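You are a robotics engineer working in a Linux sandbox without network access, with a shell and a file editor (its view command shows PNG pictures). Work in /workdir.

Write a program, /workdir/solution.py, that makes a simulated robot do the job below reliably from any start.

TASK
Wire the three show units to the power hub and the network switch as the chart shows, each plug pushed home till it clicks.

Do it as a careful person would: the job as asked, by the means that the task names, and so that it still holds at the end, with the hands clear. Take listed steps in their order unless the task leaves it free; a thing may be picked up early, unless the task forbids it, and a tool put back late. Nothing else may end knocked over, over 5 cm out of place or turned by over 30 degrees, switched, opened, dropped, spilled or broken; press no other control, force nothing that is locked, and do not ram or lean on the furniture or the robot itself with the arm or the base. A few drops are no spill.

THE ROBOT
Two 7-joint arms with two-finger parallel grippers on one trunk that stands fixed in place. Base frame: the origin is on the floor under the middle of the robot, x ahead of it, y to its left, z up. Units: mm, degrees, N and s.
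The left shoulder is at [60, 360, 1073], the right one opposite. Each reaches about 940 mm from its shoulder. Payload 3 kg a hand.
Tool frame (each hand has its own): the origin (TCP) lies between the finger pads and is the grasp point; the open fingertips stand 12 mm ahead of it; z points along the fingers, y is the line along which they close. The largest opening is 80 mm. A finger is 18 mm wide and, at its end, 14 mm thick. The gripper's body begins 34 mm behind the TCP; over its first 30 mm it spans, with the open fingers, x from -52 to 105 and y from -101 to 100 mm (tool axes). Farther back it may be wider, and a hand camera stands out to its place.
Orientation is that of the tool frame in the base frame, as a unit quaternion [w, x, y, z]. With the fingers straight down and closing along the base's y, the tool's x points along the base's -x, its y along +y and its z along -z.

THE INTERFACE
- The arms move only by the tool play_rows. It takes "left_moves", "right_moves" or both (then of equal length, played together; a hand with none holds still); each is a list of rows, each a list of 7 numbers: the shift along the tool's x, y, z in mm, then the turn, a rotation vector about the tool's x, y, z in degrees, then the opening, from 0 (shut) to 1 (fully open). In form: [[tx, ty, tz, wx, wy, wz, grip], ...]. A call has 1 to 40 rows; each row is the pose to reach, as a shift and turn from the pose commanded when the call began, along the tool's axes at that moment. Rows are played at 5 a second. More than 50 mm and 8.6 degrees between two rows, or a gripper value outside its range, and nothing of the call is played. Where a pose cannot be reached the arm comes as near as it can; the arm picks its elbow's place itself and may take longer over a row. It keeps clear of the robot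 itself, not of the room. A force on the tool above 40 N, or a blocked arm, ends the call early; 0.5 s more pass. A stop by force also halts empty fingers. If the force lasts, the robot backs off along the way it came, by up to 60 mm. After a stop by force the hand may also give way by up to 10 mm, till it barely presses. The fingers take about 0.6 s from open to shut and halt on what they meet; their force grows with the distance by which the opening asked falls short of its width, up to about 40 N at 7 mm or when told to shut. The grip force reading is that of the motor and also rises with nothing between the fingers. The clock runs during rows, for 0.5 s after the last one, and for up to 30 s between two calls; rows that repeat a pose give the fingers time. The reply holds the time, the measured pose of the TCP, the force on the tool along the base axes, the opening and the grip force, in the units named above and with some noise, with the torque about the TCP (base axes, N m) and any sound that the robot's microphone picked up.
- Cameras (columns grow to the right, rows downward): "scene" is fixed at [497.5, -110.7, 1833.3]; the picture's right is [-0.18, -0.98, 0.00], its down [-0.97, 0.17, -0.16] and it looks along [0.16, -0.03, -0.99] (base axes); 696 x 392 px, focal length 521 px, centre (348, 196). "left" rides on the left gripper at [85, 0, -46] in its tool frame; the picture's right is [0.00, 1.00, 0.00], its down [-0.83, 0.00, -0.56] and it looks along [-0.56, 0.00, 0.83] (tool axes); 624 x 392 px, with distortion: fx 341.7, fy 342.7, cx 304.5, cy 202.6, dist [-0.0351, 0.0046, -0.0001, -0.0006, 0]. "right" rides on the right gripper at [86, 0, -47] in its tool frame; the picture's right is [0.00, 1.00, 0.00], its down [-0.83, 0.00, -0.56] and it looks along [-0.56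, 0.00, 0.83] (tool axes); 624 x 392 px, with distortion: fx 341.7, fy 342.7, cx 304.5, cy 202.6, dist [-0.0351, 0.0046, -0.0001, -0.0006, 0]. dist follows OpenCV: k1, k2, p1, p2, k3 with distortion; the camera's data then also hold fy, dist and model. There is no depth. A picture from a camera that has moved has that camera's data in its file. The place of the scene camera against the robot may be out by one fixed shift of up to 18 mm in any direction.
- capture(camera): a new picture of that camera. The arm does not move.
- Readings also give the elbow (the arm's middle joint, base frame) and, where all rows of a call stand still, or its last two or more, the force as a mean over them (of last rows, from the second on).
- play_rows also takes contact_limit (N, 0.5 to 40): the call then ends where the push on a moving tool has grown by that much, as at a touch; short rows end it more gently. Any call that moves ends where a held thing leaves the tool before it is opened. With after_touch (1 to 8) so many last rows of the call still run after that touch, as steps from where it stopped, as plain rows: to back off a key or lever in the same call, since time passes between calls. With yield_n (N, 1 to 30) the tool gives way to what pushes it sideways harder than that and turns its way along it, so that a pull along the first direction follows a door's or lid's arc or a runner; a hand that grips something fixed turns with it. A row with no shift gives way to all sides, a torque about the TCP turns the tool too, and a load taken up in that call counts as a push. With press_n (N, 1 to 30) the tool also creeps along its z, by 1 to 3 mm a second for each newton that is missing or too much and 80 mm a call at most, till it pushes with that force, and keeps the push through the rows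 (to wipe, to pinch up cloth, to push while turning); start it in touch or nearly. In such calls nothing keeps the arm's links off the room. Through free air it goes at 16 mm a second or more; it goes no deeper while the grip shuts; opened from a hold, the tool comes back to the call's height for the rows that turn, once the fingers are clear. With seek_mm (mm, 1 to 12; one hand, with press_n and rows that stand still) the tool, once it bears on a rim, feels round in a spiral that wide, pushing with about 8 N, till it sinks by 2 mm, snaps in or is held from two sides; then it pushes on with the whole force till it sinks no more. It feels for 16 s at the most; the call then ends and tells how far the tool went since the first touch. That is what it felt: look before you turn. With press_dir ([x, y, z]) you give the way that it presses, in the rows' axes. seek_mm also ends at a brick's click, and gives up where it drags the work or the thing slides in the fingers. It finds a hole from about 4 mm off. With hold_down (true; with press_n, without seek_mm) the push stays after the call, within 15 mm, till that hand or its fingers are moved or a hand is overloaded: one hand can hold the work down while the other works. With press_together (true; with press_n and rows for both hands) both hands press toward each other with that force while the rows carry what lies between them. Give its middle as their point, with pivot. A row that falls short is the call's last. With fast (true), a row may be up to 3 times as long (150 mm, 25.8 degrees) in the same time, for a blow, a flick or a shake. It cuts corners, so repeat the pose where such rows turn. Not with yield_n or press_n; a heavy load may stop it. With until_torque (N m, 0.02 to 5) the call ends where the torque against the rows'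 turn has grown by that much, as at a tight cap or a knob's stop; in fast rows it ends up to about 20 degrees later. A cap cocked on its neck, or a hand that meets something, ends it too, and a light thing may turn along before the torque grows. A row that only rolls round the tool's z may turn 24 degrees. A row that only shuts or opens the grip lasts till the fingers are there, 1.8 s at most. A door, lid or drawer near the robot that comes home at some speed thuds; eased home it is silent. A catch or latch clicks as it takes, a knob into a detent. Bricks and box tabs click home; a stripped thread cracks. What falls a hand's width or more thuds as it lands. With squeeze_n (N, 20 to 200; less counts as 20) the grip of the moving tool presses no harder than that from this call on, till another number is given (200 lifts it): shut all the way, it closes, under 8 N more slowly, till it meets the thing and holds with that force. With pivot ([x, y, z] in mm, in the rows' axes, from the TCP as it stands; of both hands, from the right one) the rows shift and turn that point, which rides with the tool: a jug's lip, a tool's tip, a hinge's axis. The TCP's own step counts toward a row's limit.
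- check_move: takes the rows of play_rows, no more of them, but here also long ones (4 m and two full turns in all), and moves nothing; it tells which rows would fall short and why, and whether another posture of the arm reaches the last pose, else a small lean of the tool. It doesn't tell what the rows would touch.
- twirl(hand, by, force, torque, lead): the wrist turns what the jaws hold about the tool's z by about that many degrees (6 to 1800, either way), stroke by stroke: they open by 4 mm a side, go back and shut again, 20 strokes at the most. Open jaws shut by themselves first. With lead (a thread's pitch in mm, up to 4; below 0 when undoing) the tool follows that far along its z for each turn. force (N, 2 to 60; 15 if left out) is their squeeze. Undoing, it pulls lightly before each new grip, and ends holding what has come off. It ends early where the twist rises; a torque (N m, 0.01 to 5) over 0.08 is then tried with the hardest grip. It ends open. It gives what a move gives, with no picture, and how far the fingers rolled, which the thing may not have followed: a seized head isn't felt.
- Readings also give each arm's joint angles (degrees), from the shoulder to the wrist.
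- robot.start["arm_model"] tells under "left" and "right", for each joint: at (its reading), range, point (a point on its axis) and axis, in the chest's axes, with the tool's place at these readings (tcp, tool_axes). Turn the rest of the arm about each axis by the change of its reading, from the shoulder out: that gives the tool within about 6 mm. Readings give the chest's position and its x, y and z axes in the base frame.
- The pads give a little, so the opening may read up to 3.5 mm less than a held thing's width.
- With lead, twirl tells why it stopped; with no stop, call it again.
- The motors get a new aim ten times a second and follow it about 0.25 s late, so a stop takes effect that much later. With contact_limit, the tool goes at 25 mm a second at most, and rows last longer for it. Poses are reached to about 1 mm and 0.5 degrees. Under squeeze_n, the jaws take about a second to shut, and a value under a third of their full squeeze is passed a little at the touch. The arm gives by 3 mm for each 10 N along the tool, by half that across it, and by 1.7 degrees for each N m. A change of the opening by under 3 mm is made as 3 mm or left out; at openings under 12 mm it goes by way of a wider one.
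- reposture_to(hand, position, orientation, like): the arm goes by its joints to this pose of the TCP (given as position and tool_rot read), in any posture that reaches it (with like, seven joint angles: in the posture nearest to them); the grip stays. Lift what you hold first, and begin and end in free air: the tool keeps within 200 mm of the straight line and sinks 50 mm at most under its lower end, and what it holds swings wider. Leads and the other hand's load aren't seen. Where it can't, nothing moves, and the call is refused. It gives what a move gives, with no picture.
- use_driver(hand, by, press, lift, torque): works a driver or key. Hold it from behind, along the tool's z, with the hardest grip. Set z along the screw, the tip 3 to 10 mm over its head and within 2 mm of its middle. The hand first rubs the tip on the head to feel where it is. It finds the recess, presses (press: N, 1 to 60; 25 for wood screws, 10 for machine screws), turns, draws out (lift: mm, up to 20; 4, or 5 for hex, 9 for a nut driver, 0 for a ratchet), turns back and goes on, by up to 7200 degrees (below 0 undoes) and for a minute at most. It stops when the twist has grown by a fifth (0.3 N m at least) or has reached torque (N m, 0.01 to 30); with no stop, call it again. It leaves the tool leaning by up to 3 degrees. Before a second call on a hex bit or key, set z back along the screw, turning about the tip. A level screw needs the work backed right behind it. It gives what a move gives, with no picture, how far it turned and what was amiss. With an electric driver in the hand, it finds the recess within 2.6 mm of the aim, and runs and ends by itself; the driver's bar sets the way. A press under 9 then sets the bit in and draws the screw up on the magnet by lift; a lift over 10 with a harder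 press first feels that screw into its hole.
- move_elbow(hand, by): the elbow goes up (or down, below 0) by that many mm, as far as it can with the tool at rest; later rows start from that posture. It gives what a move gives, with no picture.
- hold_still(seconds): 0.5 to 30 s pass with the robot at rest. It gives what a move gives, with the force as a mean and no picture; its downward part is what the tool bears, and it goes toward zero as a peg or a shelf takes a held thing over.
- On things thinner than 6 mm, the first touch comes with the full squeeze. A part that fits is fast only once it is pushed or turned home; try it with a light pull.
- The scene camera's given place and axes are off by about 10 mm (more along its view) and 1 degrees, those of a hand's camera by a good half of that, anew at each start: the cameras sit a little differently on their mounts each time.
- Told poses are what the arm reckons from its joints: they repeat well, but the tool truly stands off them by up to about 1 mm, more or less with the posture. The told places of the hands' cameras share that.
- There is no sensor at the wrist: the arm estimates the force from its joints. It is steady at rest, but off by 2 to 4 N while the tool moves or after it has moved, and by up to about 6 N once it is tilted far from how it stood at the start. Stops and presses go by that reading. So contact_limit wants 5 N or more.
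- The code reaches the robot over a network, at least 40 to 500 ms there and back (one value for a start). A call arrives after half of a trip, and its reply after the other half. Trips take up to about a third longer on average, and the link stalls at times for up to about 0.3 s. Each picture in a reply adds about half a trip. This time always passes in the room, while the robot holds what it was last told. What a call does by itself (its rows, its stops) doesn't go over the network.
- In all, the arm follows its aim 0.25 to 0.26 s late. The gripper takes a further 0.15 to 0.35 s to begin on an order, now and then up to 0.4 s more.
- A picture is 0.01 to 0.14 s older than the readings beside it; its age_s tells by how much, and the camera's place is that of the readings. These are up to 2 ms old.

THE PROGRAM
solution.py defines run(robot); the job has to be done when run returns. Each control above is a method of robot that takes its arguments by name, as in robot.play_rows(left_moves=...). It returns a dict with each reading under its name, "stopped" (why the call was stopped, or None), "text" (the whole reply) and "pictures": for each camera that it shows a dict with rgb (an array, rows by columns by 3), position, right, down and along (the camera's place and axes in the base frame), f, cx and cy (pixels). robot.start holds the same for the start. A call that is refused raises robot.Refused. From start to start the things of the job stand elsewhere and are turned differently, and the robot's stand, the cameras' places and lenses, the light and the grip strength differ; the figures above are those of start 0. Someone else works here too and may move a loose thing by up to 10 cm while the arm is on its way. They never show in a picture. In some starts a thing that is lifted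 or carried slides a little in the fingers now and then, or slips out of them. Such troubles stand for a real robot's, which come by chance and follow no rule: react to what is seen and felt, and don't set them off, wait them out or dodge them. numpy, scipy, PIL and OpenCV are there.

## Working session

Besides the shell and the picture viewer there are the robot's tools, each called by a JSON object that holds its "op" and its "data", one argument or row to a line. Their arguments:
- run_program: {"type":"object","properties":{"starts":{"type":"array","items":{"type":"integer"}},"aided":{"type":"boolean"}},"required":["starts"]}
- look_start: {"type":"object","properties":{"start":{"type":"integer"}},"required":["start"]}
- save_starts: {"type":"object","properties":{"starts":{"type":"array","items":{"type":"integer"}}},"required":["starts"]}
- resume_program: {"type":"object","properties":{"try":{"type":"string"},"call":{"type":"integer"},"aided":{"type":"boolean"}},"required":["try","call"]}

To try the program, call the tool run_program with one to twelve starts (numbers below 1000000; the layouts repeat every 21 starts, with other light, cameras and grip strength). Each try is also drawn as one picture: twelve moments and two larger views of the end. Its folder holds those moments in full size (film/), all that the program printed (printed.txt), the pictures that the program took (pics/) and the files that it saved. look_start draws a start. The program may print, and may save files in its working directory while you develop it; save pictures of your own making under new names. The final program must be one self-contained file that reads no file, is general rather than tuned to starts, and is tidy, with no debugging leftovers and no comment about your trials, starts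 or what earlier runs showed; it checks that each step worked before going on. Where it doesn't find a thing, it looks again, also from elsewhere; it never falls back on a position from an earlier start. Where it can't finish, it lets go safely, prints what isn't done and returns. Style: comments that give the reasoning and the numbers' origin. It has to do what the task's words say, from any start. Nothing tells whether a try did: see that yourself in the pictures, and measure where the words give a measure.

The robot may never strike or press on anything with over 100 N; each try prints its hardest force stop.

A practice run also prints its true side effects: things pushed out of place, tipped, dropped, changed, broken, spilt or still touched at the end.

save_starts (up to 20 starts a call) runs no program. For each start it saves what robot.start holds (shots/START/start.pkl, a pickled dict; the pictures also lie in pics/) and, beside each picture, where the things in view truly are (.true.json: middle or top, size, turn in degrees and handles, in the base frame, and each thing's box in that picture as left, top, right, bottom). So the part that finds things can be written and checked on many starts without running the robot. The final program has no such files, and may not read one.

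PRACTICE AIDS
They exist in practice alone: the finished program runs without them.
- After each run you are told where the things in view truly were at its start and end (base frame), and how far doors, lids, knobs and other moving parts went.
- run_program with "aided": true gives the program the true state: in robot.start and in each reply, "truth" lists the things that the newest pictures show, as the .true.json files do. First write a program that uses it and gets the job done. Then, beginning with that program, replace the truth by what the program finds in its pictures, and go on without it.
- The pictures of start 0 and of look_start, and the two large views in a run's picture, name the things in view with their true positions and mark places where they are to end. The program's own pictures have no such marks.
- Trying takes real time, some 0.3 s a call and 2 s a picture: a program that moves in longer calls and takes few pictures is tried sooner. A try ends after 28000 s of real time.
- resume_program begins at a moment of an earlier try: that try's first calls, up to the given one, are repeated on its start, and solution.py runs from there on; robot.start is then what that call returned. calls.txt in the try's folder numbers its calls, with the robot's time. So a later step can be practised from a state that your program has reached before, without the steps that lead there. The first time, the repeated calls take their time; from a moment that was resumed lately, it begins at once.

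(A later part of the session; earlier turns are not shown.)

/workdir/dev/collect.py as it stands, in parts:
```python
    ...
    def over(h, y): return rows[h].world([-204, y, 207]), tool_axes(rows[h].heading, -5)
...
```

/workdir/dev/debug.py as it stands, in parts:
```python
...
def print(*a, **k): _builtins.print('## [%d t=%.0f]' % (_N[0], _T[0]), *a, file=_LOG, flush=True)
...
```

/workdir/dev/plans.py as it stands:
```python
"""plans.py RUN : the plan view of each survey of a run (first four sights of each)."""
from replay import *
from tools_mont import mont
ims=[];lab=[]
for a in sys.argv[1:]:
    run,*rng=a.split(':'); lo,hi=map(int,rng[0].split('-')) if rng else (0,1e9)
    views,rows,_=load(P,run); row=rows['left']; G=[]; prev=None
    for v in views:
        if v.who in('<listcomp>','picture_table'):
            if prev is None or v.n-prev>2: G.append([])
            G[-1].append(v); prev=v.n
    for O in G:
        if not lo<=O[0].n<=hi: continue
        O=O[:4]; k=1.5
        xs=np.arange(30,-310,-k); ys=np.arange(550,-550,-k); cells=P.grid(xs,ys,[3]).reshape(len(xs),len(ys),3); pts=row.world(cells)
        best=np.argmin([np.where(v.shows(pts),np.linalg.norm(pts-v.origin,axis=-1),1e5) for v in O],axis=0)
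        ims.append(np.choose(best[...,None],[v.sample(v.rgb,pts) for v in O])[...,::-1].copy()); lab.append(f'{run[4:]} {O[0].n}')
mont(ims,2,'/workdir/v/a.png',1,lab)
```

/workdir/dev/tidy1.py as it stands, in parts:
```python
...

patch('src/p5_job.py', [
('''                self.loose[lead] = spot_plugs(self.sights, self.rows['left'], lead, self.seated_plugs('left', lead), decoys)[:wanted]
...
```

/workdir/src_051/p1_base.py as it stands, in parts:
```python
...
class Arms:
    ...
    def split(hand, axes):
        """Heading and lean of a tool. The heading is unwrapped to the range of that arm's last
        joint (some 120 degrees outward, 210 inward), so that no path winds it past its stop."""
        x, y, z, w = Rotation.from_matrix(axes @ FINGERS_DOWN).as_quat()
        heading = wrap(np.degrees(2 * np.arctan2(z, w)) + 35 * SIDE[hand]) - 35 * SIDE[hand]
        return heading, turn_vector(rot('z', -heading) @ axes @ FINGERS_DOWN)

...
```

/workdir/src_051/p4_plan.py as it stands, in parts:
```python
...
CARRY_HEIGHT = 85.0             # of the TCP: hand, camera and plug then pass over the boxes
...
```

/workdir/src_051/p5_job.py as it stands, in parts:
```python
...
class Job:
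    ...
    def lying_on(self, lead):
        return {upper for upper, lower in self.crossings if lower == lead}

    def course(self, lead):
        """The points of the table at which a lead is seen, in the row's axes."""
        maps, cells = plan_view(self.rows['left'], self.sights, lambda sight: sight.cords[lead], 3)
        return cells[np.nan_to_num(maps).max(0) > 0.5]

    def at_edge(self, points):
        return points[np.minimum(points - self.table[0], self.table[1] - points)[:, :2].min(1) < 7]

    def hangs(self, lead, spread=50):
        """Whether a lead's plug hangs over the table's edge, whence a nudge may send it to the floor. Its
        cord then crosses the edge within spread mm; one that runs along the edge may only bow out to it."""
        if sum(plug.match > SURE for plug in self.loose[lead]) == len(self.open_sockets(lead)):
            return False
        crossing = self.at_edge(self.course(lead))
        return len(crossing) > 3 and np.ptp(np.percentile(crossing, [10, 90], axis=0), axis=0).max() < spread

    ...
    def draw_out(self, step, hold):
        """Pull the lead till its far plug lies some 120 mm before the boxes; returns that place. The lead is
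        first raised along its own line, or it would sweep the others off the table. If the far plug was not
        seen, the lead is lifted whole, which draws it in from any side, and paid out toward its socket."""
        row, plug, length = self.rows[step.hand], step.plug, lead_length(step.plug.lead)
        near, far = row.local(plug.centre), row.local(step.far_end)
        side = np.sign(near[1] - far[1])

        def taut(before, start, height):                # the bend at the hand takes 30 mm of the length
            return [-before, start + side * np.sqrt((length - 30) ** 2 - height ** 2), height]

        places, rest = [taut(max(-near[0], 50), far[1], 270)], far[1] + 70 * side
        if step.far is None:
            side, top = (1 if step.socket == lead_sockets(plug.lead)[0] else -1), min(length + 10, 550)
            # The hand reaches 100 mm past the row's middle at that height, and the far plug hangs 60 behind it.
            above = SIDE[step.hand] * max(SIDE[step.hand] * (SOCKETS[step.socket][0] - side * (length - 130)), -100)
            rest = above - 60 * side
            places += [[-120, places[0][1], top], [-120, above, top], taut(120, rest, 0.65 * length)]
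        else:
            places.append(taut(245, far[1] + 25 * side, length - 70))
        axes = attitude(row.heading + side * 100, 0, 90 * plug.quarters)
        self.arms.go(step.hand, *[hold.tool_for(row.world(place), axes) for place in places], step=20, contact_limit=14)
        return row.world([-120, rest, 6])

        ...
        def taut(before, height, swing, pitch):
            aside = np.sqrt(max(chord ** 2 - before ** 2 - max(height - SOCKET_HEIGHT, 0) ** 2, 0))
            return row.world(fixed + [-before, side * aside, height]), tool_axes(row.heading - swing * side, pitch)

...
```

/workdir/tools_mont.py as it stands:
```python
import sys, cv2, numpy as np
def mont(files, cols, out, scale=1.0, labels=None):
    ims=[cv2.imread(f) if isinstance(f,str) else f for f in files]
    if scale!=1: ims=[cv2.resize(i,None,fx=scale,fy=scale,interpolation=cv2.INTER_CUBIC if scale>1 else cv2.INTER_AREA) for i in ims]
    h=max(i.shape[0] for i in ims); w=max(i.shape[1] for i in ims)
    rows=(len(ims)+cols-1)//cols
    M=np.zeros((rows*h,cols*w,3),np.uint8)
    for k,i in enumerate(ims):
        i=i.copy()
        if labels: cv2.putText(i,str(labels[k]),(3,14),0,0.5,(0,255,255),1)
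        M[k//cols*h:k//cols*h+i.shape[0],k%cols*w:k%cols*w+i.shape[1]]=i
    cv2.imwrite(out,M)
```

View /workdir/v/a.png

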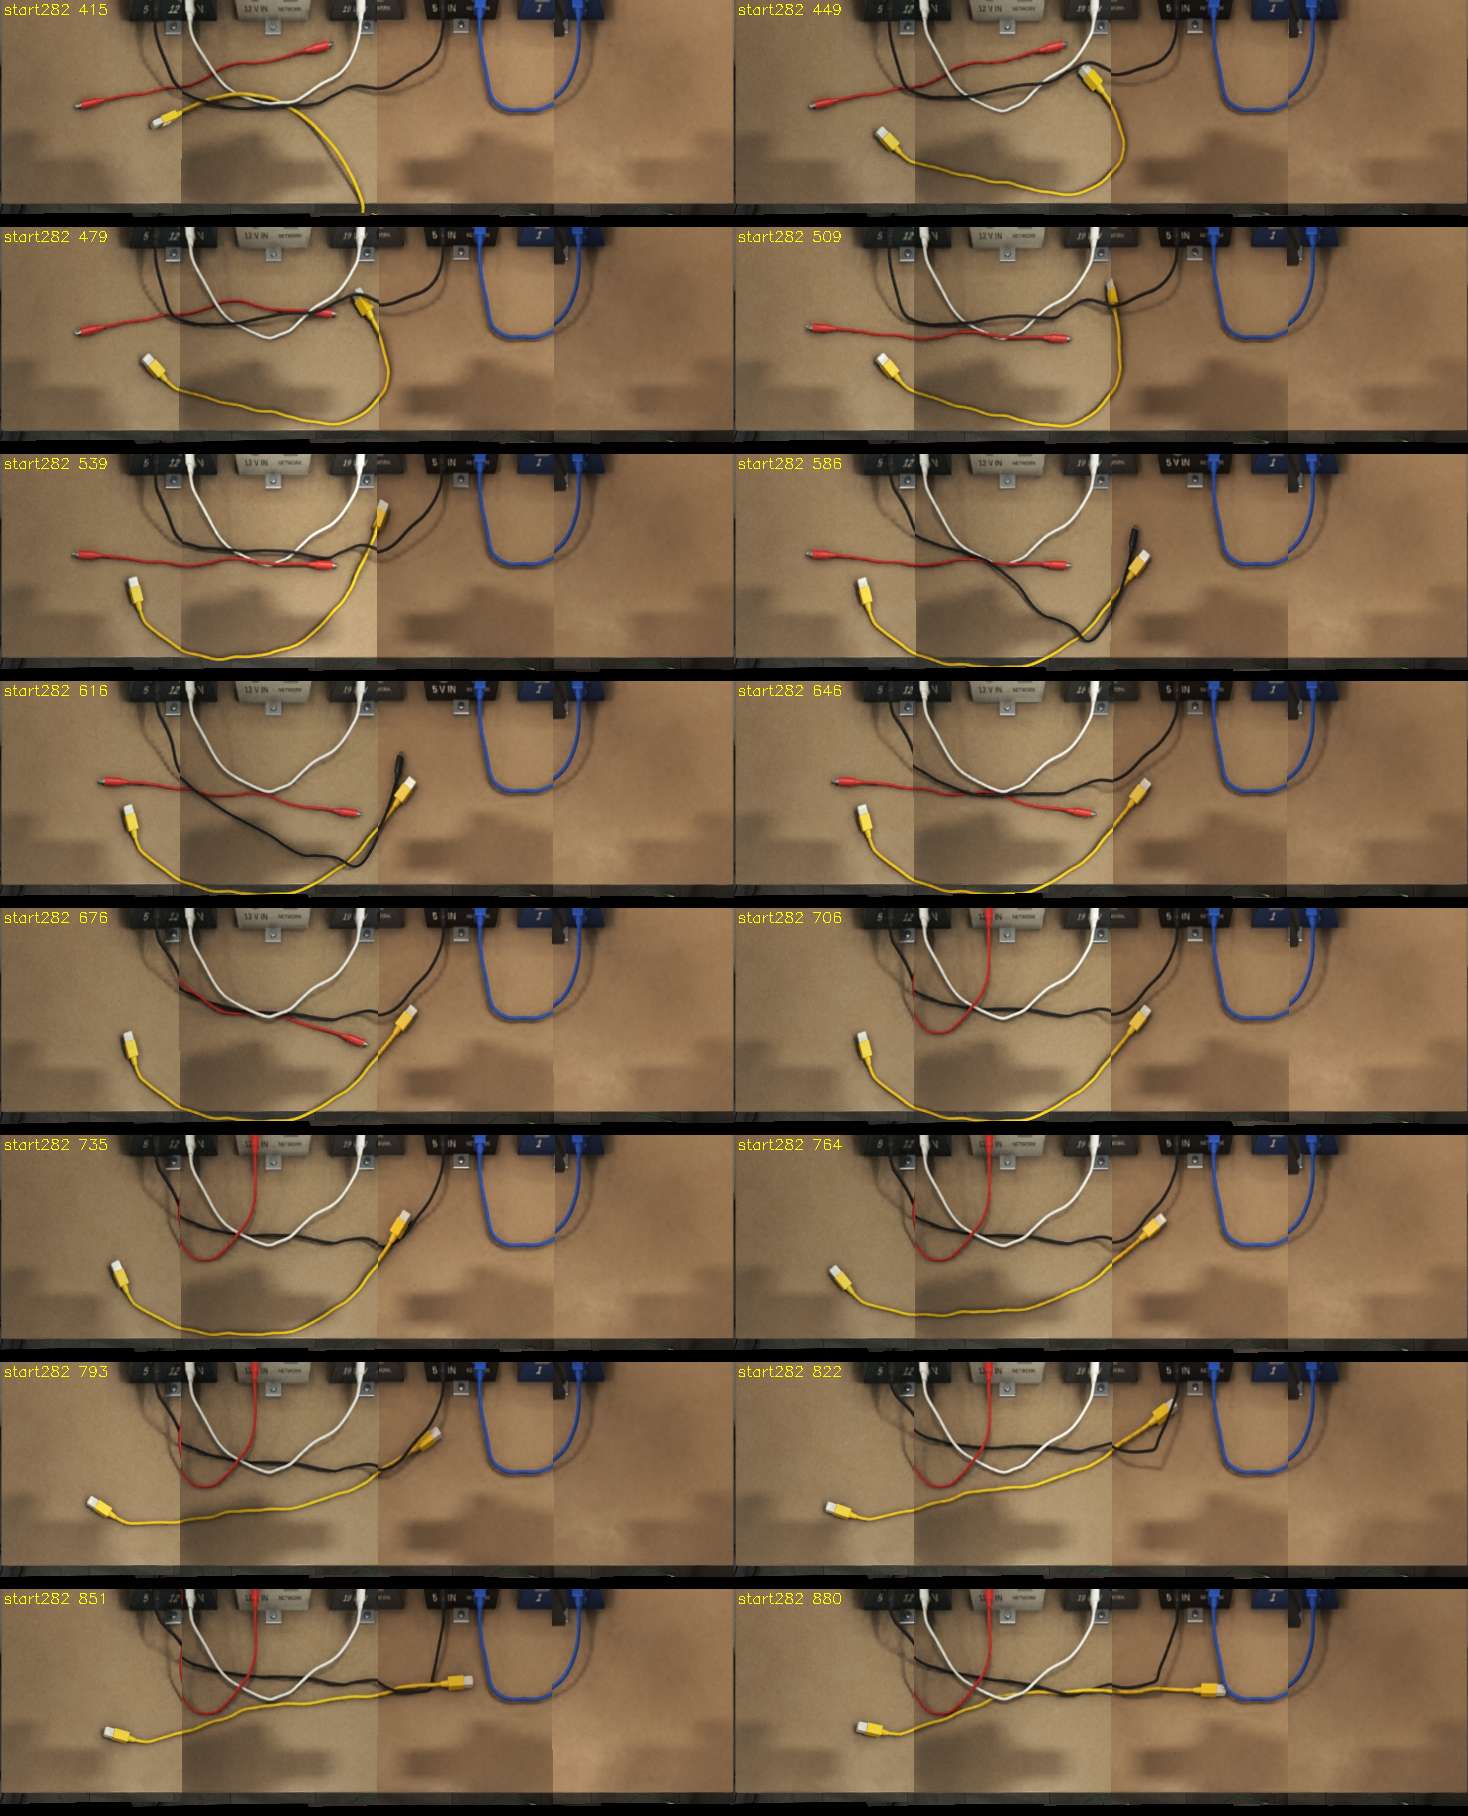

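```bash
cd /workdir && for d in runs/01[3-9]_* runs/024_* runs/036_* runs/043_* runs/049_* runs/05*; do [ -f $d/log.txt ] || continue; if ! grep -q "All twelve" $d/log.txt; then echo "== $d $(grep -h 'Stopped' $d/log.txt | cut -c1-170) | turn_over steps $(python3 dev/steps.py $(basename $d) | grep -c turn_over)"; python3 dev/steps.py $(basename $d) | tail -5 | head -3 | cut -c1-170; fi; done; echo; for d in runs/01[5-9]_* runs/024_* runs/036_* runs/043_* runs/049_* runs/05*; do [ -f $d/log.txt ] || continue; n=$(python3 dev/steps.py $(basename $d) | grep -c turn_over); [ $n -gt 0 ] && echo -n "$(basename $d):$n "; done
```

```text
== runs/013_start0  | turn_over steps 0
 358 R green[718 -194 744] h21 m0.62 -> node network | z746.6 t-0.7 r-1 m0.77 | p9 r0 w14.0 q4.7 D c0.0 gap13.0 SNAP
 382 R black[609 -385 744] h-95 m0.69 -> miner power | z745.8 t1.3 r0 m0.70 | p11 r-0 w10.2 q3.5 D c0.0 gap9.0 SNAP
 406 L black[631 202 744] h86 m0.54 -> hub 5 V | z744.6 t-1.6 r0 m0.75 | p2 r-8 w10.2 q3.0 D c0.8 gap8.8 SNAP
== runs/013_start1  | turn_over steps 0
 257 R blue[565 -86 744] h110 m0.82 -> miner network | z745.5 t-2.7 r1 m0.82 | p1 r-4 w14.0 q3.0 D c0.7 gap13.0 SNAP
 281 L black[628 302 744] h81 m0.67 -> hub 5 V | z744.9 t2.0 r0 m0.81 | p12 r-0 w10.2 q4.4 D c0.0 gap9.0 SNAP
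 304 R black[571 -167 744] h-97 m0.80 -> miner power | z745.0 t0.5 r0 m0.70 | p10 r0 w10.2 q4.1 D c0.4 gap9.0 touch:push_home SNAP
== runs/013_start13  | turn_over steps 0
 279 L black[571 282 745] h94 m0.81 -> hub 5 V | z744.8 t1.0 r0 m0.78 | p11 r0 w10.2 q4.0 D c0.0 gap8.7 nosnap SNAP
 303 R blue[665 90 745] h66 m0.78 -> miner network | z746.6 t-4.1 r-1 m0.77 | p-0 r-0 w14.0 q2.6 D c0.9 gap13.1 SNAP
 326 R blue[544 -331 745] h-110 m0.86 -> switch 3 | z746.1 t-0.9 r1 m0.81 | p9 r-0 w14.0 q4.7 D c0.0 gap12.9 SNAP
== runs/013_start14  | turn_over steps 0
 303 L yellow[667 177 744] h76 m0.48 -> server network | z745.1 t-3.1 r-1 m0.61 | p1 r0 w14.0 q2.0 D c1.0 gap13.2 SNAP
 326 R black[570 -262 744] h-95 m0.74 -> miner power | z746.2 t1.0 r0 m0.59 | p11 r-0 w10.2 q4.3 D c0.0 gap8.9 SNAP
 349 L black[632 355 744] h80 m0.67 -> hub 5 V | z744.7 t1.7 r0 m0.84 | p12 r0 w10.2 q4.1 D c0.0 gap8.9 SNAP
== runs/013_start15  | turn_over steps 0
 280 L black[591 380 744] h88 m0.63 -> hub 5 V | z744.2 t0.9 r0 m0.82 | p11 r0 w10.2 q4.0 D c0.0 gap9.0 nosnap SNAP
 304 R blue[566 43 744] h93 m0.80 -> miner network | z746.5 t-1.4 r-1 m0.86 | p9 r-0 w14.0 q5.0 D c0.0 gap13.2 SNAP
 327 R blue[574 -396 744] h-97 m0.78 -> switch 3 | z746.7 t-1.5 r-1 m0.84 | p9 r-0 w14.0 q5.0 D c0.0 gap13.2 SNAP
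== runs/013_start18  | turn_over steps 1
 414 L yellow[667 75 744] h68 m0.26 -> server network | z745.0 t-4.6 r0 m0.66 | p5 r-0 w14.0 q1.0 D c1.2 gap13.0 SNAP
 438 R black[580 -306 744] h-95 m0.61 -> miner power | z745.5 t1.1 r0 m0.64 | p11 r-0 w10.2 q3.5 D c0.0 gap9.0 SNAP
 461 L black[638 285 744] h83 m0.76 -> hub 5 V | z744.1 t0.9 r0 m0.83 | p11 r-0 w10.2 q3.5 D c0.0 gap8.8 SNAP
== runs/013_start2  | turn_over steps 3
 530 R black[639 -353 744] h-85 m0.73 -> miner power | z745.7 t0.8 r0 m0.71 | p11 r-0 w10.2 q4.3 D c0.0 gap9.0 SNAP
 553 L black[559 262 744] h66 m0.76 -> hub 5 V | z744.6 t1.8 r0 m0.82 | p12 r-0 w10.2 q4.1 D c0.0 FORCE:touch_down gap8.8 touch:push_home SNAP
 576 L yellow[650 -107 744] h-81 m0.47 -> server network | z748.2 t-11.1 r-34 m0.73 | p-1 r-8 w14.0 q2.6 D c0.9 gap13.3 SNAP
== runs/013_start20  | turn_over steps 0
 459 R yellow[660 -411 744] h-80 m0.57 -> switch 1 | z745.2 t-0.3 r-1 m0.72 | p10 r-0 w14.0 q4.2 D c0.0 gap13.3 SNAP
 482 R blue[581 -31 744] h97 m0.82 -> miner network | z745.8 t-0.6 r1 m0.84 | p9 r-0 w14.0 q4.9 D c0.0 gap13.3 SNAP
 506 R blue[596 -499 744] h-88 m0.78 -> switch 3 | z745.9 t-0.7 r0 m0.84 | p9 r-0 w14.0 q5.0 D c0.0 gap13.3 SNAP
== runs/013_start4  | turn_over steps 0
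 575 R yellow[655 -329 745] h-79 m0.57 -> switch 1 | z745.1 t-0.5 r-0 m0.52 | p10 r-0 w4.4 q3.8 move c12.2 gap3.5 lay_down
 602 R yellow[616 -333 745] h-82 m0.62 -> switch 1 | z744.7 t0.1 r-2 m0.72 | p4 r-0 w14.0 q3.9 D c0.2 gap13.1 SNAP
 626 L red[775 120 745] h14 m0.79 -> server power | z744.8 t0.4 r0 m0.84 | p22 r-4 w10.2 q0.7 D c2.2 gap8.6 SNAP
== runs/013_start5  | turn_over steps 0
 303 L white[603 -22 746] h-92 m0.78 -> node power | z746.5 t-0.4 r0 m0.62 | p10 r-8 w10.2 q2.2 D c1.0 gap8.7 SNAP
 327 L black[628 270 746] h84 m0.65 -> hub 5 V | z746.0 t1.1 r0 m0.79 | p5 r-8 w10.2 q2.3 D c1.2 gap8.8 SNAP
 351 R black[574 -173 746] h-97 m0.78 -> miner power | z746.7 t0.8 r0 m0.69 | p11 r-0 w10.2 q4.9 D c0.3 gap9.0 nosnap SNAP
== runs/013_start7  | turn_over steps 0
 354 L yellow[641 257 745] h93 m0.30 -> server network | z745.3 t-4.1 r3 m0.30 | p-0 r-8 w14.0 q2.7 move c11.3 gap13.8 lay_down POP:lay_down touch:lay_down
 378 L yellow[618 258 745] h98 m0.57 -> server network | z746.0 t-8.7 r-0 m0.69 | p1 r-0 w14.0 q5.0 D c0.0 gap13.3 SNAP
 402 R yellow[648 -274 745] h-99 m0.56 -> switch 1 | z745.4 t-0.6 r-2 m0.73 | p9 r-0 w14.0 q4.4 D c0.0 gap13.1 SNAP
== runs/013_start9  | turn_over steps 1
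 377 L white[634 1 744] h-79 m0.88 -> node power | z746.2 t-1.4 r0 m0.70 | p9 r-0 w10.2 q4.6 D c0.0 gap9.1 SNAP
 401 L black[617 189 744] h131 m0.52 -> hub 5 V | z746.0 t-5.1 r0 m0.73 | p5 r0 w10.2 q5.0 D c3.9 gap9.1 SNAP
 425 R black[654 -195 744] h-92 m0.62 -> miner power | z745.5 t2.0 r0 m0.58 | p6 r8 w10.2 q2.6 D c1.2 gap8.8 SNAP LOST:push_home
== runs/014_start0  | turn_over steps 0
 329 R blue[686 -532 745] h-71 m0.72 -> switch 3 | z745.8 t-0.2 r3 m0.82 | p10 r0 w14.0 q4.0 D c0.0 gap13.2 SNAP
 353 R black[610 -384 745] h-91 m0.69 -> miner power | z745.8 t0.9 r0 m0.71 | p11 r-0 w10.2 q3.8 D c0.0 gap9.0 SNAP
 377 L black[636 259 745] h76 m0.60 -> hub 5 V | z744.4 t1.6 r0 m0.83 | p12 r0 w10.2 q3.6 D c0.0 gap8.8 SNAP
== runs/014_start10  | turn_over steps 0
 369 R black[552 -212 745] h-96 m0.76 -> miner power | z745.4 t1.2 r0 m0.77 | p11 r-0 w10.2 q3.9 D c0.0 gap9.0 SNAP
 392 R blue[605 21 745] h83 m0.72 -> miner network | z745.8 t-1.0 r3 m0.82 | p9 r0 w14.0 q4.7 D c0.0 gap13.0 SNAP
 416 R blue[599 -452 745] h-87 m0.77 -> switch 3 | z745.7 t-1.8 r2 m0.86 | p8 r-0 w14.0 q4.8 D c0.0 gap13.0 SNAP
== runs/014_start12  | turn_over steps 0
 261 L black[591 283 744] h89 m0.70 -> hub 5 V | z744.2 t1.8 r0 m0.83 | p12 r-0 w10.2 q3.5 D c0.0 gap9.0 SNAP
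 284 R blue[560 -35 744] h97 m0.82 -> miner network | z745.7 t-0.5 r2 m0.85 | p9 r-0 w14.0 q4.4 D c0.0 gap13.1 SNAP
 307 R blue[591 -499 744] h-89 m0.78 -> switch 3 | z745.8 t-0.8 r2 m0.85 | p9 r-0 w14.0 q4.5 D c0.0 gap13.3 SNAP
== runs/014_start17  | turn_over steps 0
 311 L black[689 403 745] h82 m0.35 -> hub 5 V | z744.9 t1.6 r0 m0.81 | p12 r0 w10.2 q3.3 D c0.1 gap8.8 SNAP
 334 L white[606 54 745] h-97 m0.93 -> node power | z746.5 t-0.5 r0 m0.64 | p10 r-0 w10.2 q5.0 D c0.1 gap8.8 SNAP
 358 L white[639 315 745] h89 m0.93 -> hub 19 V | z745.7 t0.6 r0 m0.73 | p11 r0 w10.2 q4.4 D c0.0 gap8.8 nosnap SNAP
== runs/014_start18  | turn_over steps 1
 397 R yellow[622 -371 745] h-121 m0.48 -> switch 1 | z746.4 t1.2 r-3 m0.59 | p11 r-0 w14.0 q4.1 D c1.0 gap13.0 SNAP
 420 R blue[586 -58 745] h85 m0.79 -> miner network | z746.1 t-0.4 r1 m0.84 | p10 r-0 w14.0 q4.1 D c0.0 gap13.0 SNAP
 444 R blue[546 -487 745] h-112 m0.87 -> switch 3 | z746.3 t-1.1 r3 m0.81 | p3 r-8 w14.0 q2.0 D c1.3 gap13.0 SNAP
== runs/014_start2  | turn_over steps 0
 335 L yellow[621 141 744] h80 m0.50 -> server network | z744.9 t-0.8 r2 m0.66 | p9 r-0 w14.0 q4.9 D c0.0 gap13.1 SNAP
 359 R black[639 -353 744] h-84 m0.71 -> miner power | z745.7 t1.0 r0 m0.72 | p11 r-0 w10.2 q3.9 D c0.0 gap9.0 SNAP
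 382 L black[556 278 744] h74 m0.73 -> hub 5 V | z744.7 t2.1 r0 m0.83 | p12 r0 w10.2 q4.1 D c0.0 gap9.0 SNAP
== runs/014_start3  | turn_over steps 0
 307 R blue[663 -371 745] h-71 m0.78 -> switch 3 | z746.7 t-1.7 r3 m0.83 | p8 r-0 w14.0 q4.8 D c0.0 gap13.1 SNAP
 331 R black[602 -206 745] h-98 m0.71 -> miner power | z746.6 t1.4 r0 m0.62 | p11 r-0 w10.2 q4.1 D c0.0 gap9.0 SNAP
 355 L black[622 421 745] h75 m0.63 -> hub 5 V | z745.2 t1.1 r0 m0.82 | p11 r0 w10.2 q4.1 D c0.0 gap9.0 nosnap SNAP
== runs/014_start4  | turn_over steps 0
 366 R blue[676 -450 745] h-72 m0.72 -> switch 3 | z745.7 t-1.1 r-1 m0.85 | p9 r-0 w14.0 q3.5 D c0.0 gap13.1 SNAP
 390 L yellow[575 186 745] h108 m0.61 -> server network | z744.6 t-0.8 r1 m0.65 | p9 r-0 w14.0 q3.8 D c2.0 gap13.1 SNAP
 413 R yellow[629 -393 745] h-93 m0.59 -> switch 1 | z745.4 t-0.3 r-1 m0.72 | p10 r-0 w14.0 q3.1 D c0.2 gap13.1 SNAP
== runs/014_start6  | turn_over steps 1
 433 L white[610 85 745] h-106 m0.82 -> node power | z745.6 t-1.4 r0 m0.54 | p3 r-8 w10.2 q3.2 D c0.7 gap9.0 nosnap SNAP FORCE:press
 458 R black[571 -239 745] h-99 m0.80 -> miner power | z745.7 t-0.0 r0 m0.75 | p10 r-0 w10.2 q3.6 D c0.0 gap9.0 SNAP
 481 L black[587 412 745] h80 m0.76 -> hub 5 V | z745.3 t0.7 r0 m0.82 | p11 r-0 w10.2 q4.5 D c0.0 gap9.0 SNAP
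== runs/014_start7  | turn_over steps 0
 374 R black[627 -131 745] h-90 m0.65 -> miner power | z745.8 t1.5 r0 m0.35 | p5 r-8 w10.2 q1.5 D c1.7 gap8.8 SNAP
 397 L yellow[586 295 745] h101 m0.63 -> server network | z745.5 t-1.7 r0 m0.72 | p8 r0 w14.0 q4.9 D c0.0 gap13.1 SNAP
 420 R yellow[611 -254 745] h-93 m0.60 -> switch 1 | z745.5 t0.1 r-1 m0.72 | p10 r-0 w14.0 q4.1 D c0.0 gap13.1 SNAP
== runs/014_start8  | turn_over steps 0
 356 R yellow[707 -345 745] h-90 m0.53 -> switch 1 | z749.2 t-12.7 r7 m0.73 | p-3 r8 w14.0 q5.0 D c0.3 gap13.1 SNAP
 379 L black[607 302 745] h92 m0.72 -> hub 5 V | z744.2 t1.5 r0 m0.81 | p11 r-0 w10.2 q3.2 D c0.1 gap8.8 SNAP
 402 R black[623 -182 745] h-89 m0.68 -> miner power | z744.8 t1.4 r0 m0.66 | p11 r-0 w10.2 q3.6 D c0.0 gap9.0 SNAP
== runs/014_start9  | turn_over steps 0
1266 None
1300 None
1334 None
== runs/016_start115 ## [625 t=1122] Stopped: the remaining plugs are not in sight. Not plugged in: hub 5 V | turn_over steps 0
 535 None
 569 None
 603 None
== runs/018_start157  | turn_over steps 0
== 018_start157
[8 t=1049] again False
[36 t=1093] END real 915 cpu 3
== runs/019_start165 ## [668 t=1176] Stopped: the remaining plugs are not in sight. Not plugged in: miner network, switch 3 | turn_over steps 1
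 578 None
 612 None
 646 None
== runs/019_start175 ## [804 t=1497] Stopped: the remaining plugs are not in sight. Not plugged in: node network | turn_over steps 5
 729 R green[787 -242 745] h106 m0.11 -> node network cinf | None
 748 None
 782 None
== runs/024_start191 ## [1318 t=1930] Stopped: too many steps failed. Not plugged in: hub 5 V, server network, node power, miner power | turn_over steps 0
1234 L white[676 -22 745] h-75 m0.89 -> node power | z746.3 t-0.3 r0 m0.72 | p10 r0 w10.2 q5.0 D c0.2 gap9.0 lay_down
1266 L white[678 -23 745] h-76 m0.89 -> node power | z746.2 t-0.3 r0 m0.70 | p10 r-0 w10.2 q5.0 D c0.2 gap9.0 lay_down
1298 L white[676 -23 745] h-75 m0.89 -> node power | z746.1 t-0.1 r0 m0.70 | p10 r0 w10.2 q5.0 D c0.2 gap9.0 lay_down
== runs/024_start209 ## [778 t=1429] Stopped: the remaining plugs are not in sight. Not plugged in: switch 2 | turn_over steps 0
 703 R green[787 -210 744] h2 m0.08 -> switch 2 | None
 722 None
 756 None
== runs/036_start219 ## [1116 t=2088] Stopped: too many steps failed. Not plugged in: hub 5 V | turn_over steps 0
1053 R black[600 -463 743] h-108 m0.57 -> hub 5 V | z745.9 t-1.5 r0 m0.71 | p8 r-0 w10.2 q5.0 move c10.0 gap9.3 lay_down
1076 R black[603 -465 743] h-111 m0.61 -> hub 5 V | z746.5 t-4.4 r0 m0.74 | p6 r-0 w10.2 q5.0 move c10.0 gap9.0 lay_down
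1099 R black[634 -475 743] h-99 m0.55 -> hub 5 V | z745.9 t-2.0 r0 m0.71 | p8 r0 w10.2 q5.0 move c10.0 gap9.0 lay_down
== runs/043_start234 ## [996 t=1729] Stopped: too many steps failed. Not plugged in: switch 3 | turn_over steps 12
 930 R blue[616 -320 745] h-91 m0.32 -> switch 3 | z748.4 t0.3 r-78 m0.80 | p10 r0 w11.5 q5.0 move c10.0 gap12.2 lay_down
 954 R blue[595 -306 745] h-96 m0.28 -> switch 3 | z748.6 t0.4 r-76 m0.79 | p10 r-0 w11.5 q5.0 move c10.0 gap11.9 turn_over
 978 R blue[631 -324 745] h-86 m0.33 -> switch 3 | z748.4 t0.3 r-77 m0.80 | p10 r0 w11.5 q5.0 move c10.0 gap11.9 lay_down
== runs/043_start238 ## [1024 t=1722] Stopped: too many steps failed. Not plugged in: node network | turn_over steps 10
 945 L green[598 4 745] h79 m0.30 -> node network | z746.6 t2.9 r-85 m0.74 | p13 r0 w11.5 q5.0 move c10.0 gap12.1 lay_down
 969 L green[631 62 745] h79 m0.41 -> node network | z747.7 t1.6 r-68 m0.79 | p12 r8 w11.5 q4.2 move c10.4 gap12.1 lay_down
1006 L green[612 43 745] h82 m0.41 -> node network | z747.7 t1.7 r-74 m0.79 | p12 r4 w11.5 q5.0 move c10.2 gap12.1 lay_down
== runs/051_start282 ## [1240 t=2137] Stopped: too many steps failed. Not plugged in: server network, node network, switch 1, switch 2 | turn_over steps 20
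1159 R yellow[665 -309 744] h-83 m0.54 -> switch 1 | z746.9 t3.1 r-168 m0.80 | p3 r4 w14.0 q3.8 move c12.2 gap13.2 turn_over
1189 R yellow[681 -398 744] h-73 m0.55 -> switch 1 | z747.2 t3.5 r-176 m0.79 | p13 r0 w14.0 q5.0 move c10.0 gap13.2 turn_over thud
1221 R yellow[731 -392 744] h-57 m0.53 -> switch 1 | z746.7 t0.3 r-168 m0.79 | p4 r8 w14.0 q3.1 move c11.0 gap13.2 turn_over

015_start106:1 015_start111:1 016_start123:1 016_start135:5 017_start152:1 017_start153:1 019_start165:1 019_start175:5 024_start195:1 024_start197:3 024_start207:1 036_start216:1 036_start228:1 043_start234:12 043_start237:1 043_start238:10 043_start249:1 049_start258:1 049_start270:1 051_start279:1 051_start282:20 051_start291:1 
```

```bash
cd /workdir; python3 - <<'E'
import glob,re
tot=0
for d in sorted(glob.glob('runs/0[1-5]*_start*')):
    n=int(d[5:8])
    if n not in (17,19,24,36,43,49,50,51): continue
    try: L=open(d+'/log.txt').read().split('\n')
    except: continue
    tot+=1
    step=None; last=None; out=[]
    for i,l in enumerate(L):
        if l.startswith('##') and ' step ' in l: step=l
        m=re.match(r'(\d+) draw_out .*? t [\d.]+ \[(.*?)\]',l)
        if m and ' draw_out ' not in L[i+1]:
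            p=[float(x) for x in m[2].split(',')]
            if p[0]>620: out.append((int(m[1]),re.search(r'step (\w+ \w+)',step)[1],[round(x) for x in p],'thud' in ' '.join(L[i-3:i+4])))
    if out: print(d[5:],'OK' if any('All twelve' in l for l in L) else 'FAIL',out)
print(tot)
E
```

```text
019_start165 FAIL [(226, 'right blue', [639, -344, 1062], False)]
024_start198 OK [(149, 'left white', [665, -147, 1100], False)]
036_start219 FAIL [(609, 'right green', [680, -7, 1169], True)]
051_start282 FAIL [(204, 'left white', [677, 88, 990], False), (315, 'right black', [679, -187, 1298], True), (440, 'left yellow', [679, 124, 1268], False)]
96
```

```bash
cd /workdir/dev && timeout 400 python3 plans.py 019_start165:160-270 024_start198:95-170 036_start219:550-640; cd ..; python3 dev/steps.py 019_start165 | sed -n 4,10p | cut -c1-180;  python3 dev/steps.py 036_start219 | sed -n 15,23p | cut -c1-180
```

```text
  88 R green[736 -544 745] h-89 m0.52 -> switch 2 DRAG | z745.7 t-0.8 r2 m0.77 | p9 r-0 w14.0 q4.5 D c0.0 gap13.2 draw_out SNAP
 113 R green[686 -153 745] h23 m0.32 -> node network | z748.2 t-2.9 r-79 m0.75 | p7 r4 w11.5 q3.6 move c10.2 gap0.0 FORCE:pick
 133 R green[682 -134 745] h47 m0.61 -> node network | z747.0 t-5.1 r3 m0.72 | p5 r8 w14.0 q3.3 D c0.6 gap13.2 LOST:pick
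 154 R green[676 -140 745] h49 m0.66 -> node network | z750.6 t-1.2 r20 m0.75 | p10 r-0 w4.4 q5.0 move c11.2 gap3.6 lay_down
 182 R blue[709 -167 745] h37 m0.69 -> miner network ASIDE | z746.6 t-2.7 r3 m0.81 | p7 r-0 w14.0 q5.0 D c0.0 gap13.2 lay_down
 212 R blue[662 -447 745] h-36 m0.75 -> switch 3 DRAG | z747.8 t-11.0 r2 m0.82 | p-1 r0 w14.0 q5.0 D c0.0 gap13.0 draw_out lay_down thud
 243 R green[648 -189 745] h49 m0.72 -> node network | z746.3 t-2.8 r3 m0.77 | p1 r8 w14.0 q3.2 D c0.7 gap13.2 SNAP
 474 R green[778 -251 743] h-46 m0.33 -> switch 2 cinf | z745.7 t2.5 r96 m0.64 | p19 r16 w11.5 q-1.7 move c13.8 gap12.8
 500 R green[780 -263 743] h-43 m0.34 -> switch 2 cinf | z745.7 t2.3 r98 m0.64 | p15 r0 w0.0 q0.0 rake c1.4 rake
 530 R green[785 -252 743] h-50 m0.39 -> switch 2 cinf | z748.4 t2.1 r39 m0.68 | p22 r-0 w4.4 q2.7 move c14.5 gap3.5 lay_down
 564 R blue[592 -106 743] h92 m0.88 -> miner network | z746.3 t-9.0 r-2 m0.83 | p1 r-0 w14.0 q5.0 D c0.0 gap13.1 SNAP
 594 R green[654 -319 743] h-93 m0.49 -> switch 2 DRAG | z747.5 t-1.6 r27 m0.77 | p8 r11 w14.0 q3.2 D c0.9 gap13.1 draw_out thud SNAP
 621 R green[682 -32 743] h47 m0.68 -> node network | z746.1 t-0.9 r15 m0.84 | p9 r4 w14.0 q4.1 D c0.2 gap13.4 SNAP
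 645 R black[646 -261 743] h-118 m0.56 -> hub 5 V | z744.9 t0.3 r0 m0.64 | p10 r-0 w10.2 q4.2 move c12.1 gap9.0 lay_down
 669 R black[602 -443 743] h-110 m0.61 -> hub 5 V | z744.9 t1.1 r0 m0.70 | p11 r0 w10.2 q4.0 move c10.0 gap9.0 lay_down
 692 L yellow[630 249 743] h120 m0.61 -> server network | z743.3 t-2.2 r1 m0.67 | p2 r-0 w14.0 q1.5 D c3.4 gap13.1 SNAP
```

View /workdir/v/a.png

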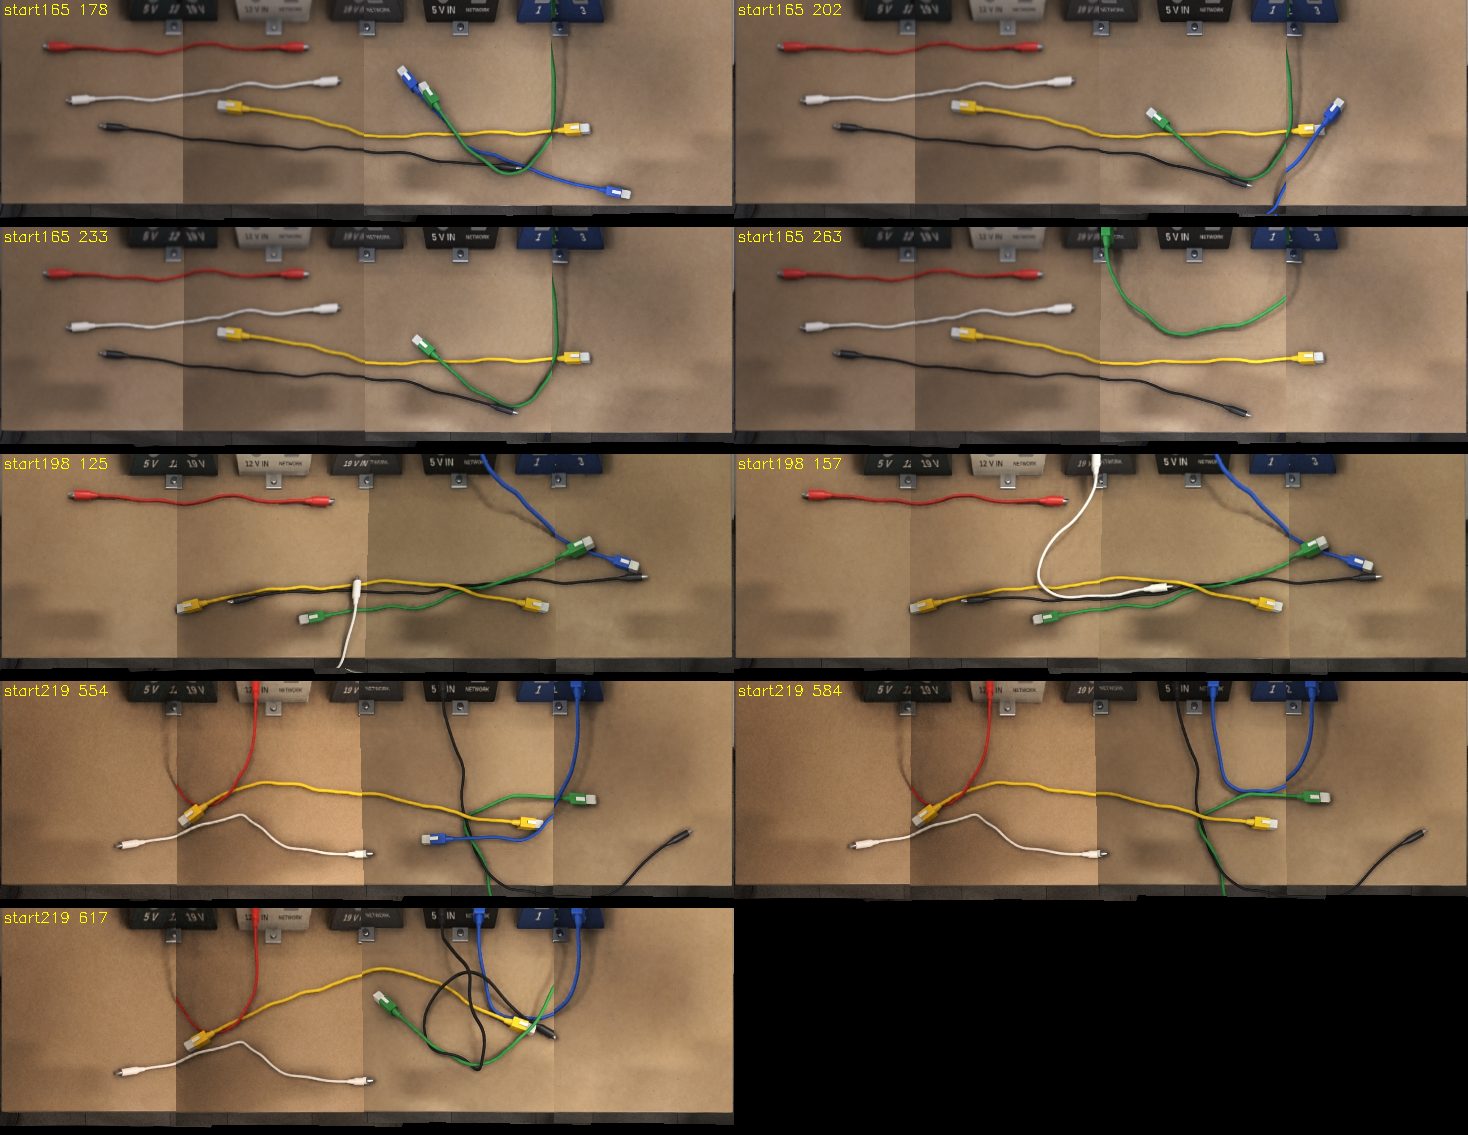

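```bash
cd /workdir && python3 - <<'E'
def patch(path, pairs):
    s = open(path).read()
    for a, b in pairs:
        assert s.count(a) == 1, (path, s.count(a), a)
        s = s.replace(a, b)
    open(path, 'w').write(s)
patch('src/p5_job.py', [("""        seen, the lead is lifted whole, which draws it in from any side, and paid out toward its socket.\"\"\"
""", """        seen, the lead is lifted whole, which draws it in from any side, and paid out toward its socket. But one
        that hangs over the edge from under other leads is slid back low, as lifting it would tip them over.\"\"\"
"""), ("""        if step.far is None:
            side, top =""", """        if step.far is not None:
            places.append(taut(245, far[1] + 25 * side, length - 70))
        elif self.lying_on(plug.lead) and self.hangs(plug.lead):
            rest = np.median(self.at_edge(self.course(plug.lead))[:, 1]) + 150 * side
            places = [taut(120, rest, CARRY_HEIGHT)]
        else:
            side, top ="""), ("""        else:
            places.append(taut(245, far[1] + 25 * side, length - 70))
        axes =""", """        axes =""")])
E
cat dev/mkexp.py; ls dev/*.py | tr '\n' ' '; grep -n "^28[6-9] \|^29[0-2] " runs/051_start282/log.txt | cut -c1-150; grep -n "^58[0-5] " runs/036_start219/log.txt | cut -c1-150; python3 dev/steps.py 036_start219 | head -20 | cut -c1-170
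```

```text
"""python3 dev/mkexp.py RUN body.py : solution.py = src + harness + a run() that restores the job's calibration."""
import sys,pickle,subprocess; sys.path[:0]=['/workdir','/workdir/dev']
from data import *
P=prod(); run=sys.argv[1]; views,rows,_=load(P,run); d=pickle.load(open(f'/workdir/runs/{run}/log.pkl','rb'))
table=P.measure_table([v for v in views if v.who in('<listcomp>','picture_table')][:4],rows['left'])
fix={v['hand']:v['fix'].tolist() for v in d['views']}
src=f'''
def _run(robot):
    job = Job(robot); job.table = np.array({table.tolist()})
    job.rows = {{h: Row(np.array(r[0]), r[1]) for h, r in {({h:(r[0].tolist(),float(r[1])) for h,r in d['rows'].items()})}.items()}}
    _ROWS.update({{h: (r.origin + [0, 0, SOCKET_HEIGHT], r.heading) for h, r in job.rows.items()}})
    job.arms.camera_fix = {{h: np.array(f) for h, f in {fix}.items()}}
'''+''.join('    '+l for l in open(sys.argv[2]))
open('/tmp/exp.py','w').write(src); subprocess.run(['/workdir/build.sh','/tmp/exp.py'])
dev/ba0.py dev/base.py dev/cam.py dev/collect.py dev/data.py dev/debug.py dev/ends.py dev/exp_common.py dev/exp_roll.py dev/exp_slide.py dev/expic.py dev/ins.py dev/mkexp.py dev/pic.py dev/plans.py dev/replay.py dev/seg.py dev/show.py dev/side.py dev/steps.py dev/t1.py dev/t10.py dev/t11.py dev/t12.py dev/t13.py dev/t14.py dev/t15.py dev/t16.py dev/t17.py dev/t18.py dev/t19.py dev/t2.py dev/t20.py dev/t21.py dev/t3.py dev/t30.py dev/t31.py dev/t32.py dev/t33.py dev/t34.py dev/t4.py dev/t40.py dev/t41.py dev/t5.py dev/t6.py dev/t7.py dev/t8.py dev/t9.py dev/tidy1.py dev/why.py 312:286 pic right look_closely
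313:287 look_closely right  t 532.6 [499.7, 127.8, 829.7] F [-0.6, 1.1, -0.4] gap 79.5  Jr58,39,-7,-18,-64
314:288 pic right look_closely
316:289 picture_table left+right  t 537.9 [594.1, 424.9, 945.9] F [0.7, -0.2, -0.6] gap 79.8  Jl65,36,-77,40,-34 Jr49,18,-29,13,13
317:290 pic left picture_table
318:291 pic right picture_table
319:292 picture_table left+right  t 540.5 [594.0, 139.4, 946.6] F [-0.1, 0.3, -1.5] gap 79.8  Jl85,40,-72,44,-7 Jr32,13,-40,9,-14
633:580 press right {'seek_mm': 5, 'press_n': 27} t 1078.1 [786.3, -164.2, 780.6] F [-3.3, 1.3, 3.6] gap 13.1 ['the right tool went since the first to
634:581 let_go right  t 1079.5 [786.9, -164.2, 779.9] F [1.2, 1.6, 1.4] gap 22.1  Jr41,62,-34,39,-3
635:582 withdraw right  t 1081.2 [783.1, -164.0, 849.2] F [2.2, 1.5, 0.4] gap 22.1  Jr43,54,-36,36,-2
636:583 picture_table left+right  t 1083.0 [594.5, 425.4, 944.5] F [0.2, 0.4, 0.5] gap 80.0  Jl36,14,-44,12,-15 Jr67,24,-48,23,7
637:584 pic left picture_table
638:585 pic right picture_table
== 036_start219
  49 R yellow[662 -209 743] h-98 m0.67 -> switch 1 ASIDE | z745.1 t-0.8 r1 m0.68 | p9 r-4 w14.0 q3.1 D c0.7 gap13.1 lay_down
  79 L white[551 170 743] h119 m0.10 -> hub 19 V | z747.8 t-3.3 r0 m0.26 | p7 r-0 w10.2 q5.0 D c3.3 gap9.0 touch:push_home nosnap nosnap lay_down
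 114 L yellow[732 252 743] h76 m0.52 -> server network ASIDE | z743.1 t-1.1 r3 m0.72 | p3 r-14 w14.0 q0.4 D c2.7 gap13.4 lay_down
 144 L red[765 426 743] h88 m0.82 -> hub 12 V DRAG | z743.2 t0.6 r0 m0.86 | p11 r0 w10.2 q4.4 D c0.0 gap9.0 draw_out SNAP
 175 R black[636 -276 743] h-88 m0.70 -> miner power | z745.3 t1.0 r0 m0.71 | p5 r8 w10.2 q2.7 D c1.1 gap9.0 SNAP lay_down
 233 L red[661 78 743] h-58 m0.74 -> server power | z742.4 t2.4 r0 m0.43 | p-14 r8 w10.2 q0.9 move c14.8 gap9.0 lay_down
 263 L red[607 76 743] h-95 m0.85 -> server power | z743.2 t0.6 r0 m0.84 | p11 r-0 w10.2 q4.4 D c0.0 gap9.0 SNAP
 293 R black[685 -479 743] h-59 m0.79 -> hub 5 V | z744.6 t1.2 r0 m0.74 | p11 r0 w10.2 q3.7 move c10.0 gap9.0 lay_down
 323 R black[598 -481 743] h-64 m0.69 -> hub 5 V | z744.8 t1.0 r0 m0.73 | p11 r-0 w10.2 q3.9 move c10.0 gap9.0 lay_down
 353 R black[599 -483 743] h-66 m0.64 -> hub 5 V | z744.9 t1.4 r0 m0.73 | p11 r-0 w10.2 q3.9 move c10.0 gap9.0 lay_down
 383 R black[600 -479 743] h-63 m0.67 -> hub 5 V | z745.1 t0.8 r0 m0.73 | p11 r-0 w10.2 q4.2 move c10.0 gap9.0 lay_down
 413 R black[597 -484 743] h-64 m0.67 -> hub 5 V | z745.0 t1.4 r0 m0.73 | p11 r0 w10.2 q4.0 move c10.0 gap9.0 lay_down
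 443 R blue[661 -388 743] h-123 m0.79 -> switch 3 DRAG | z745.5 t-1.7 r3 m0.82 | p8 r0 w14.0 q5.0 D c0.6 gap13.1 draw_out SNAP
 474 R green[778 -251 743] h-46 m0.33 -> switch 2 cinf | z745.7 t2.5 r96 m0.64 | p19 r16 w11.5 q-1.7 move c13.8 gap12.8
 500 R green[780 -263 743] h-43 m0.34 -> switch 2 cinf | z745.7 t2.3 r98 m0.64 | p15 r0 w0.0 q0.0 rake c1.4 rake
 530 R green[785 -252 743] h-50 m0.39 -> switch 2 cinf | z748.4 t2.1 r39 m0.68 | p22 r-0 w4.4 q2.7 move c14.5 gap3.5 lay_down
 564 R blue[592 -106 743] h92 m0.88 -> miner network | z746.3 t-9.0 r-2 m0.83 | p1 r-0 w14.0 q5.0 D c0.0 gap13.1 SNAP
 594 R green[654 -319 743] h-93 m0.49 -> switch 2 DRAG | z747.5 t-1.6 r27 m0.77 | p8 r11 w14.0 q3.2 D c0.9 gap13.1 draw_out thud SNAP
 621 R green[682 -32 743] h47 m0.68 -> node network | z746.1 t-0.9 r15 m0.84 | p9 r4 w14.0 q4.1 D c0.2 gap13.4 SNAP
```

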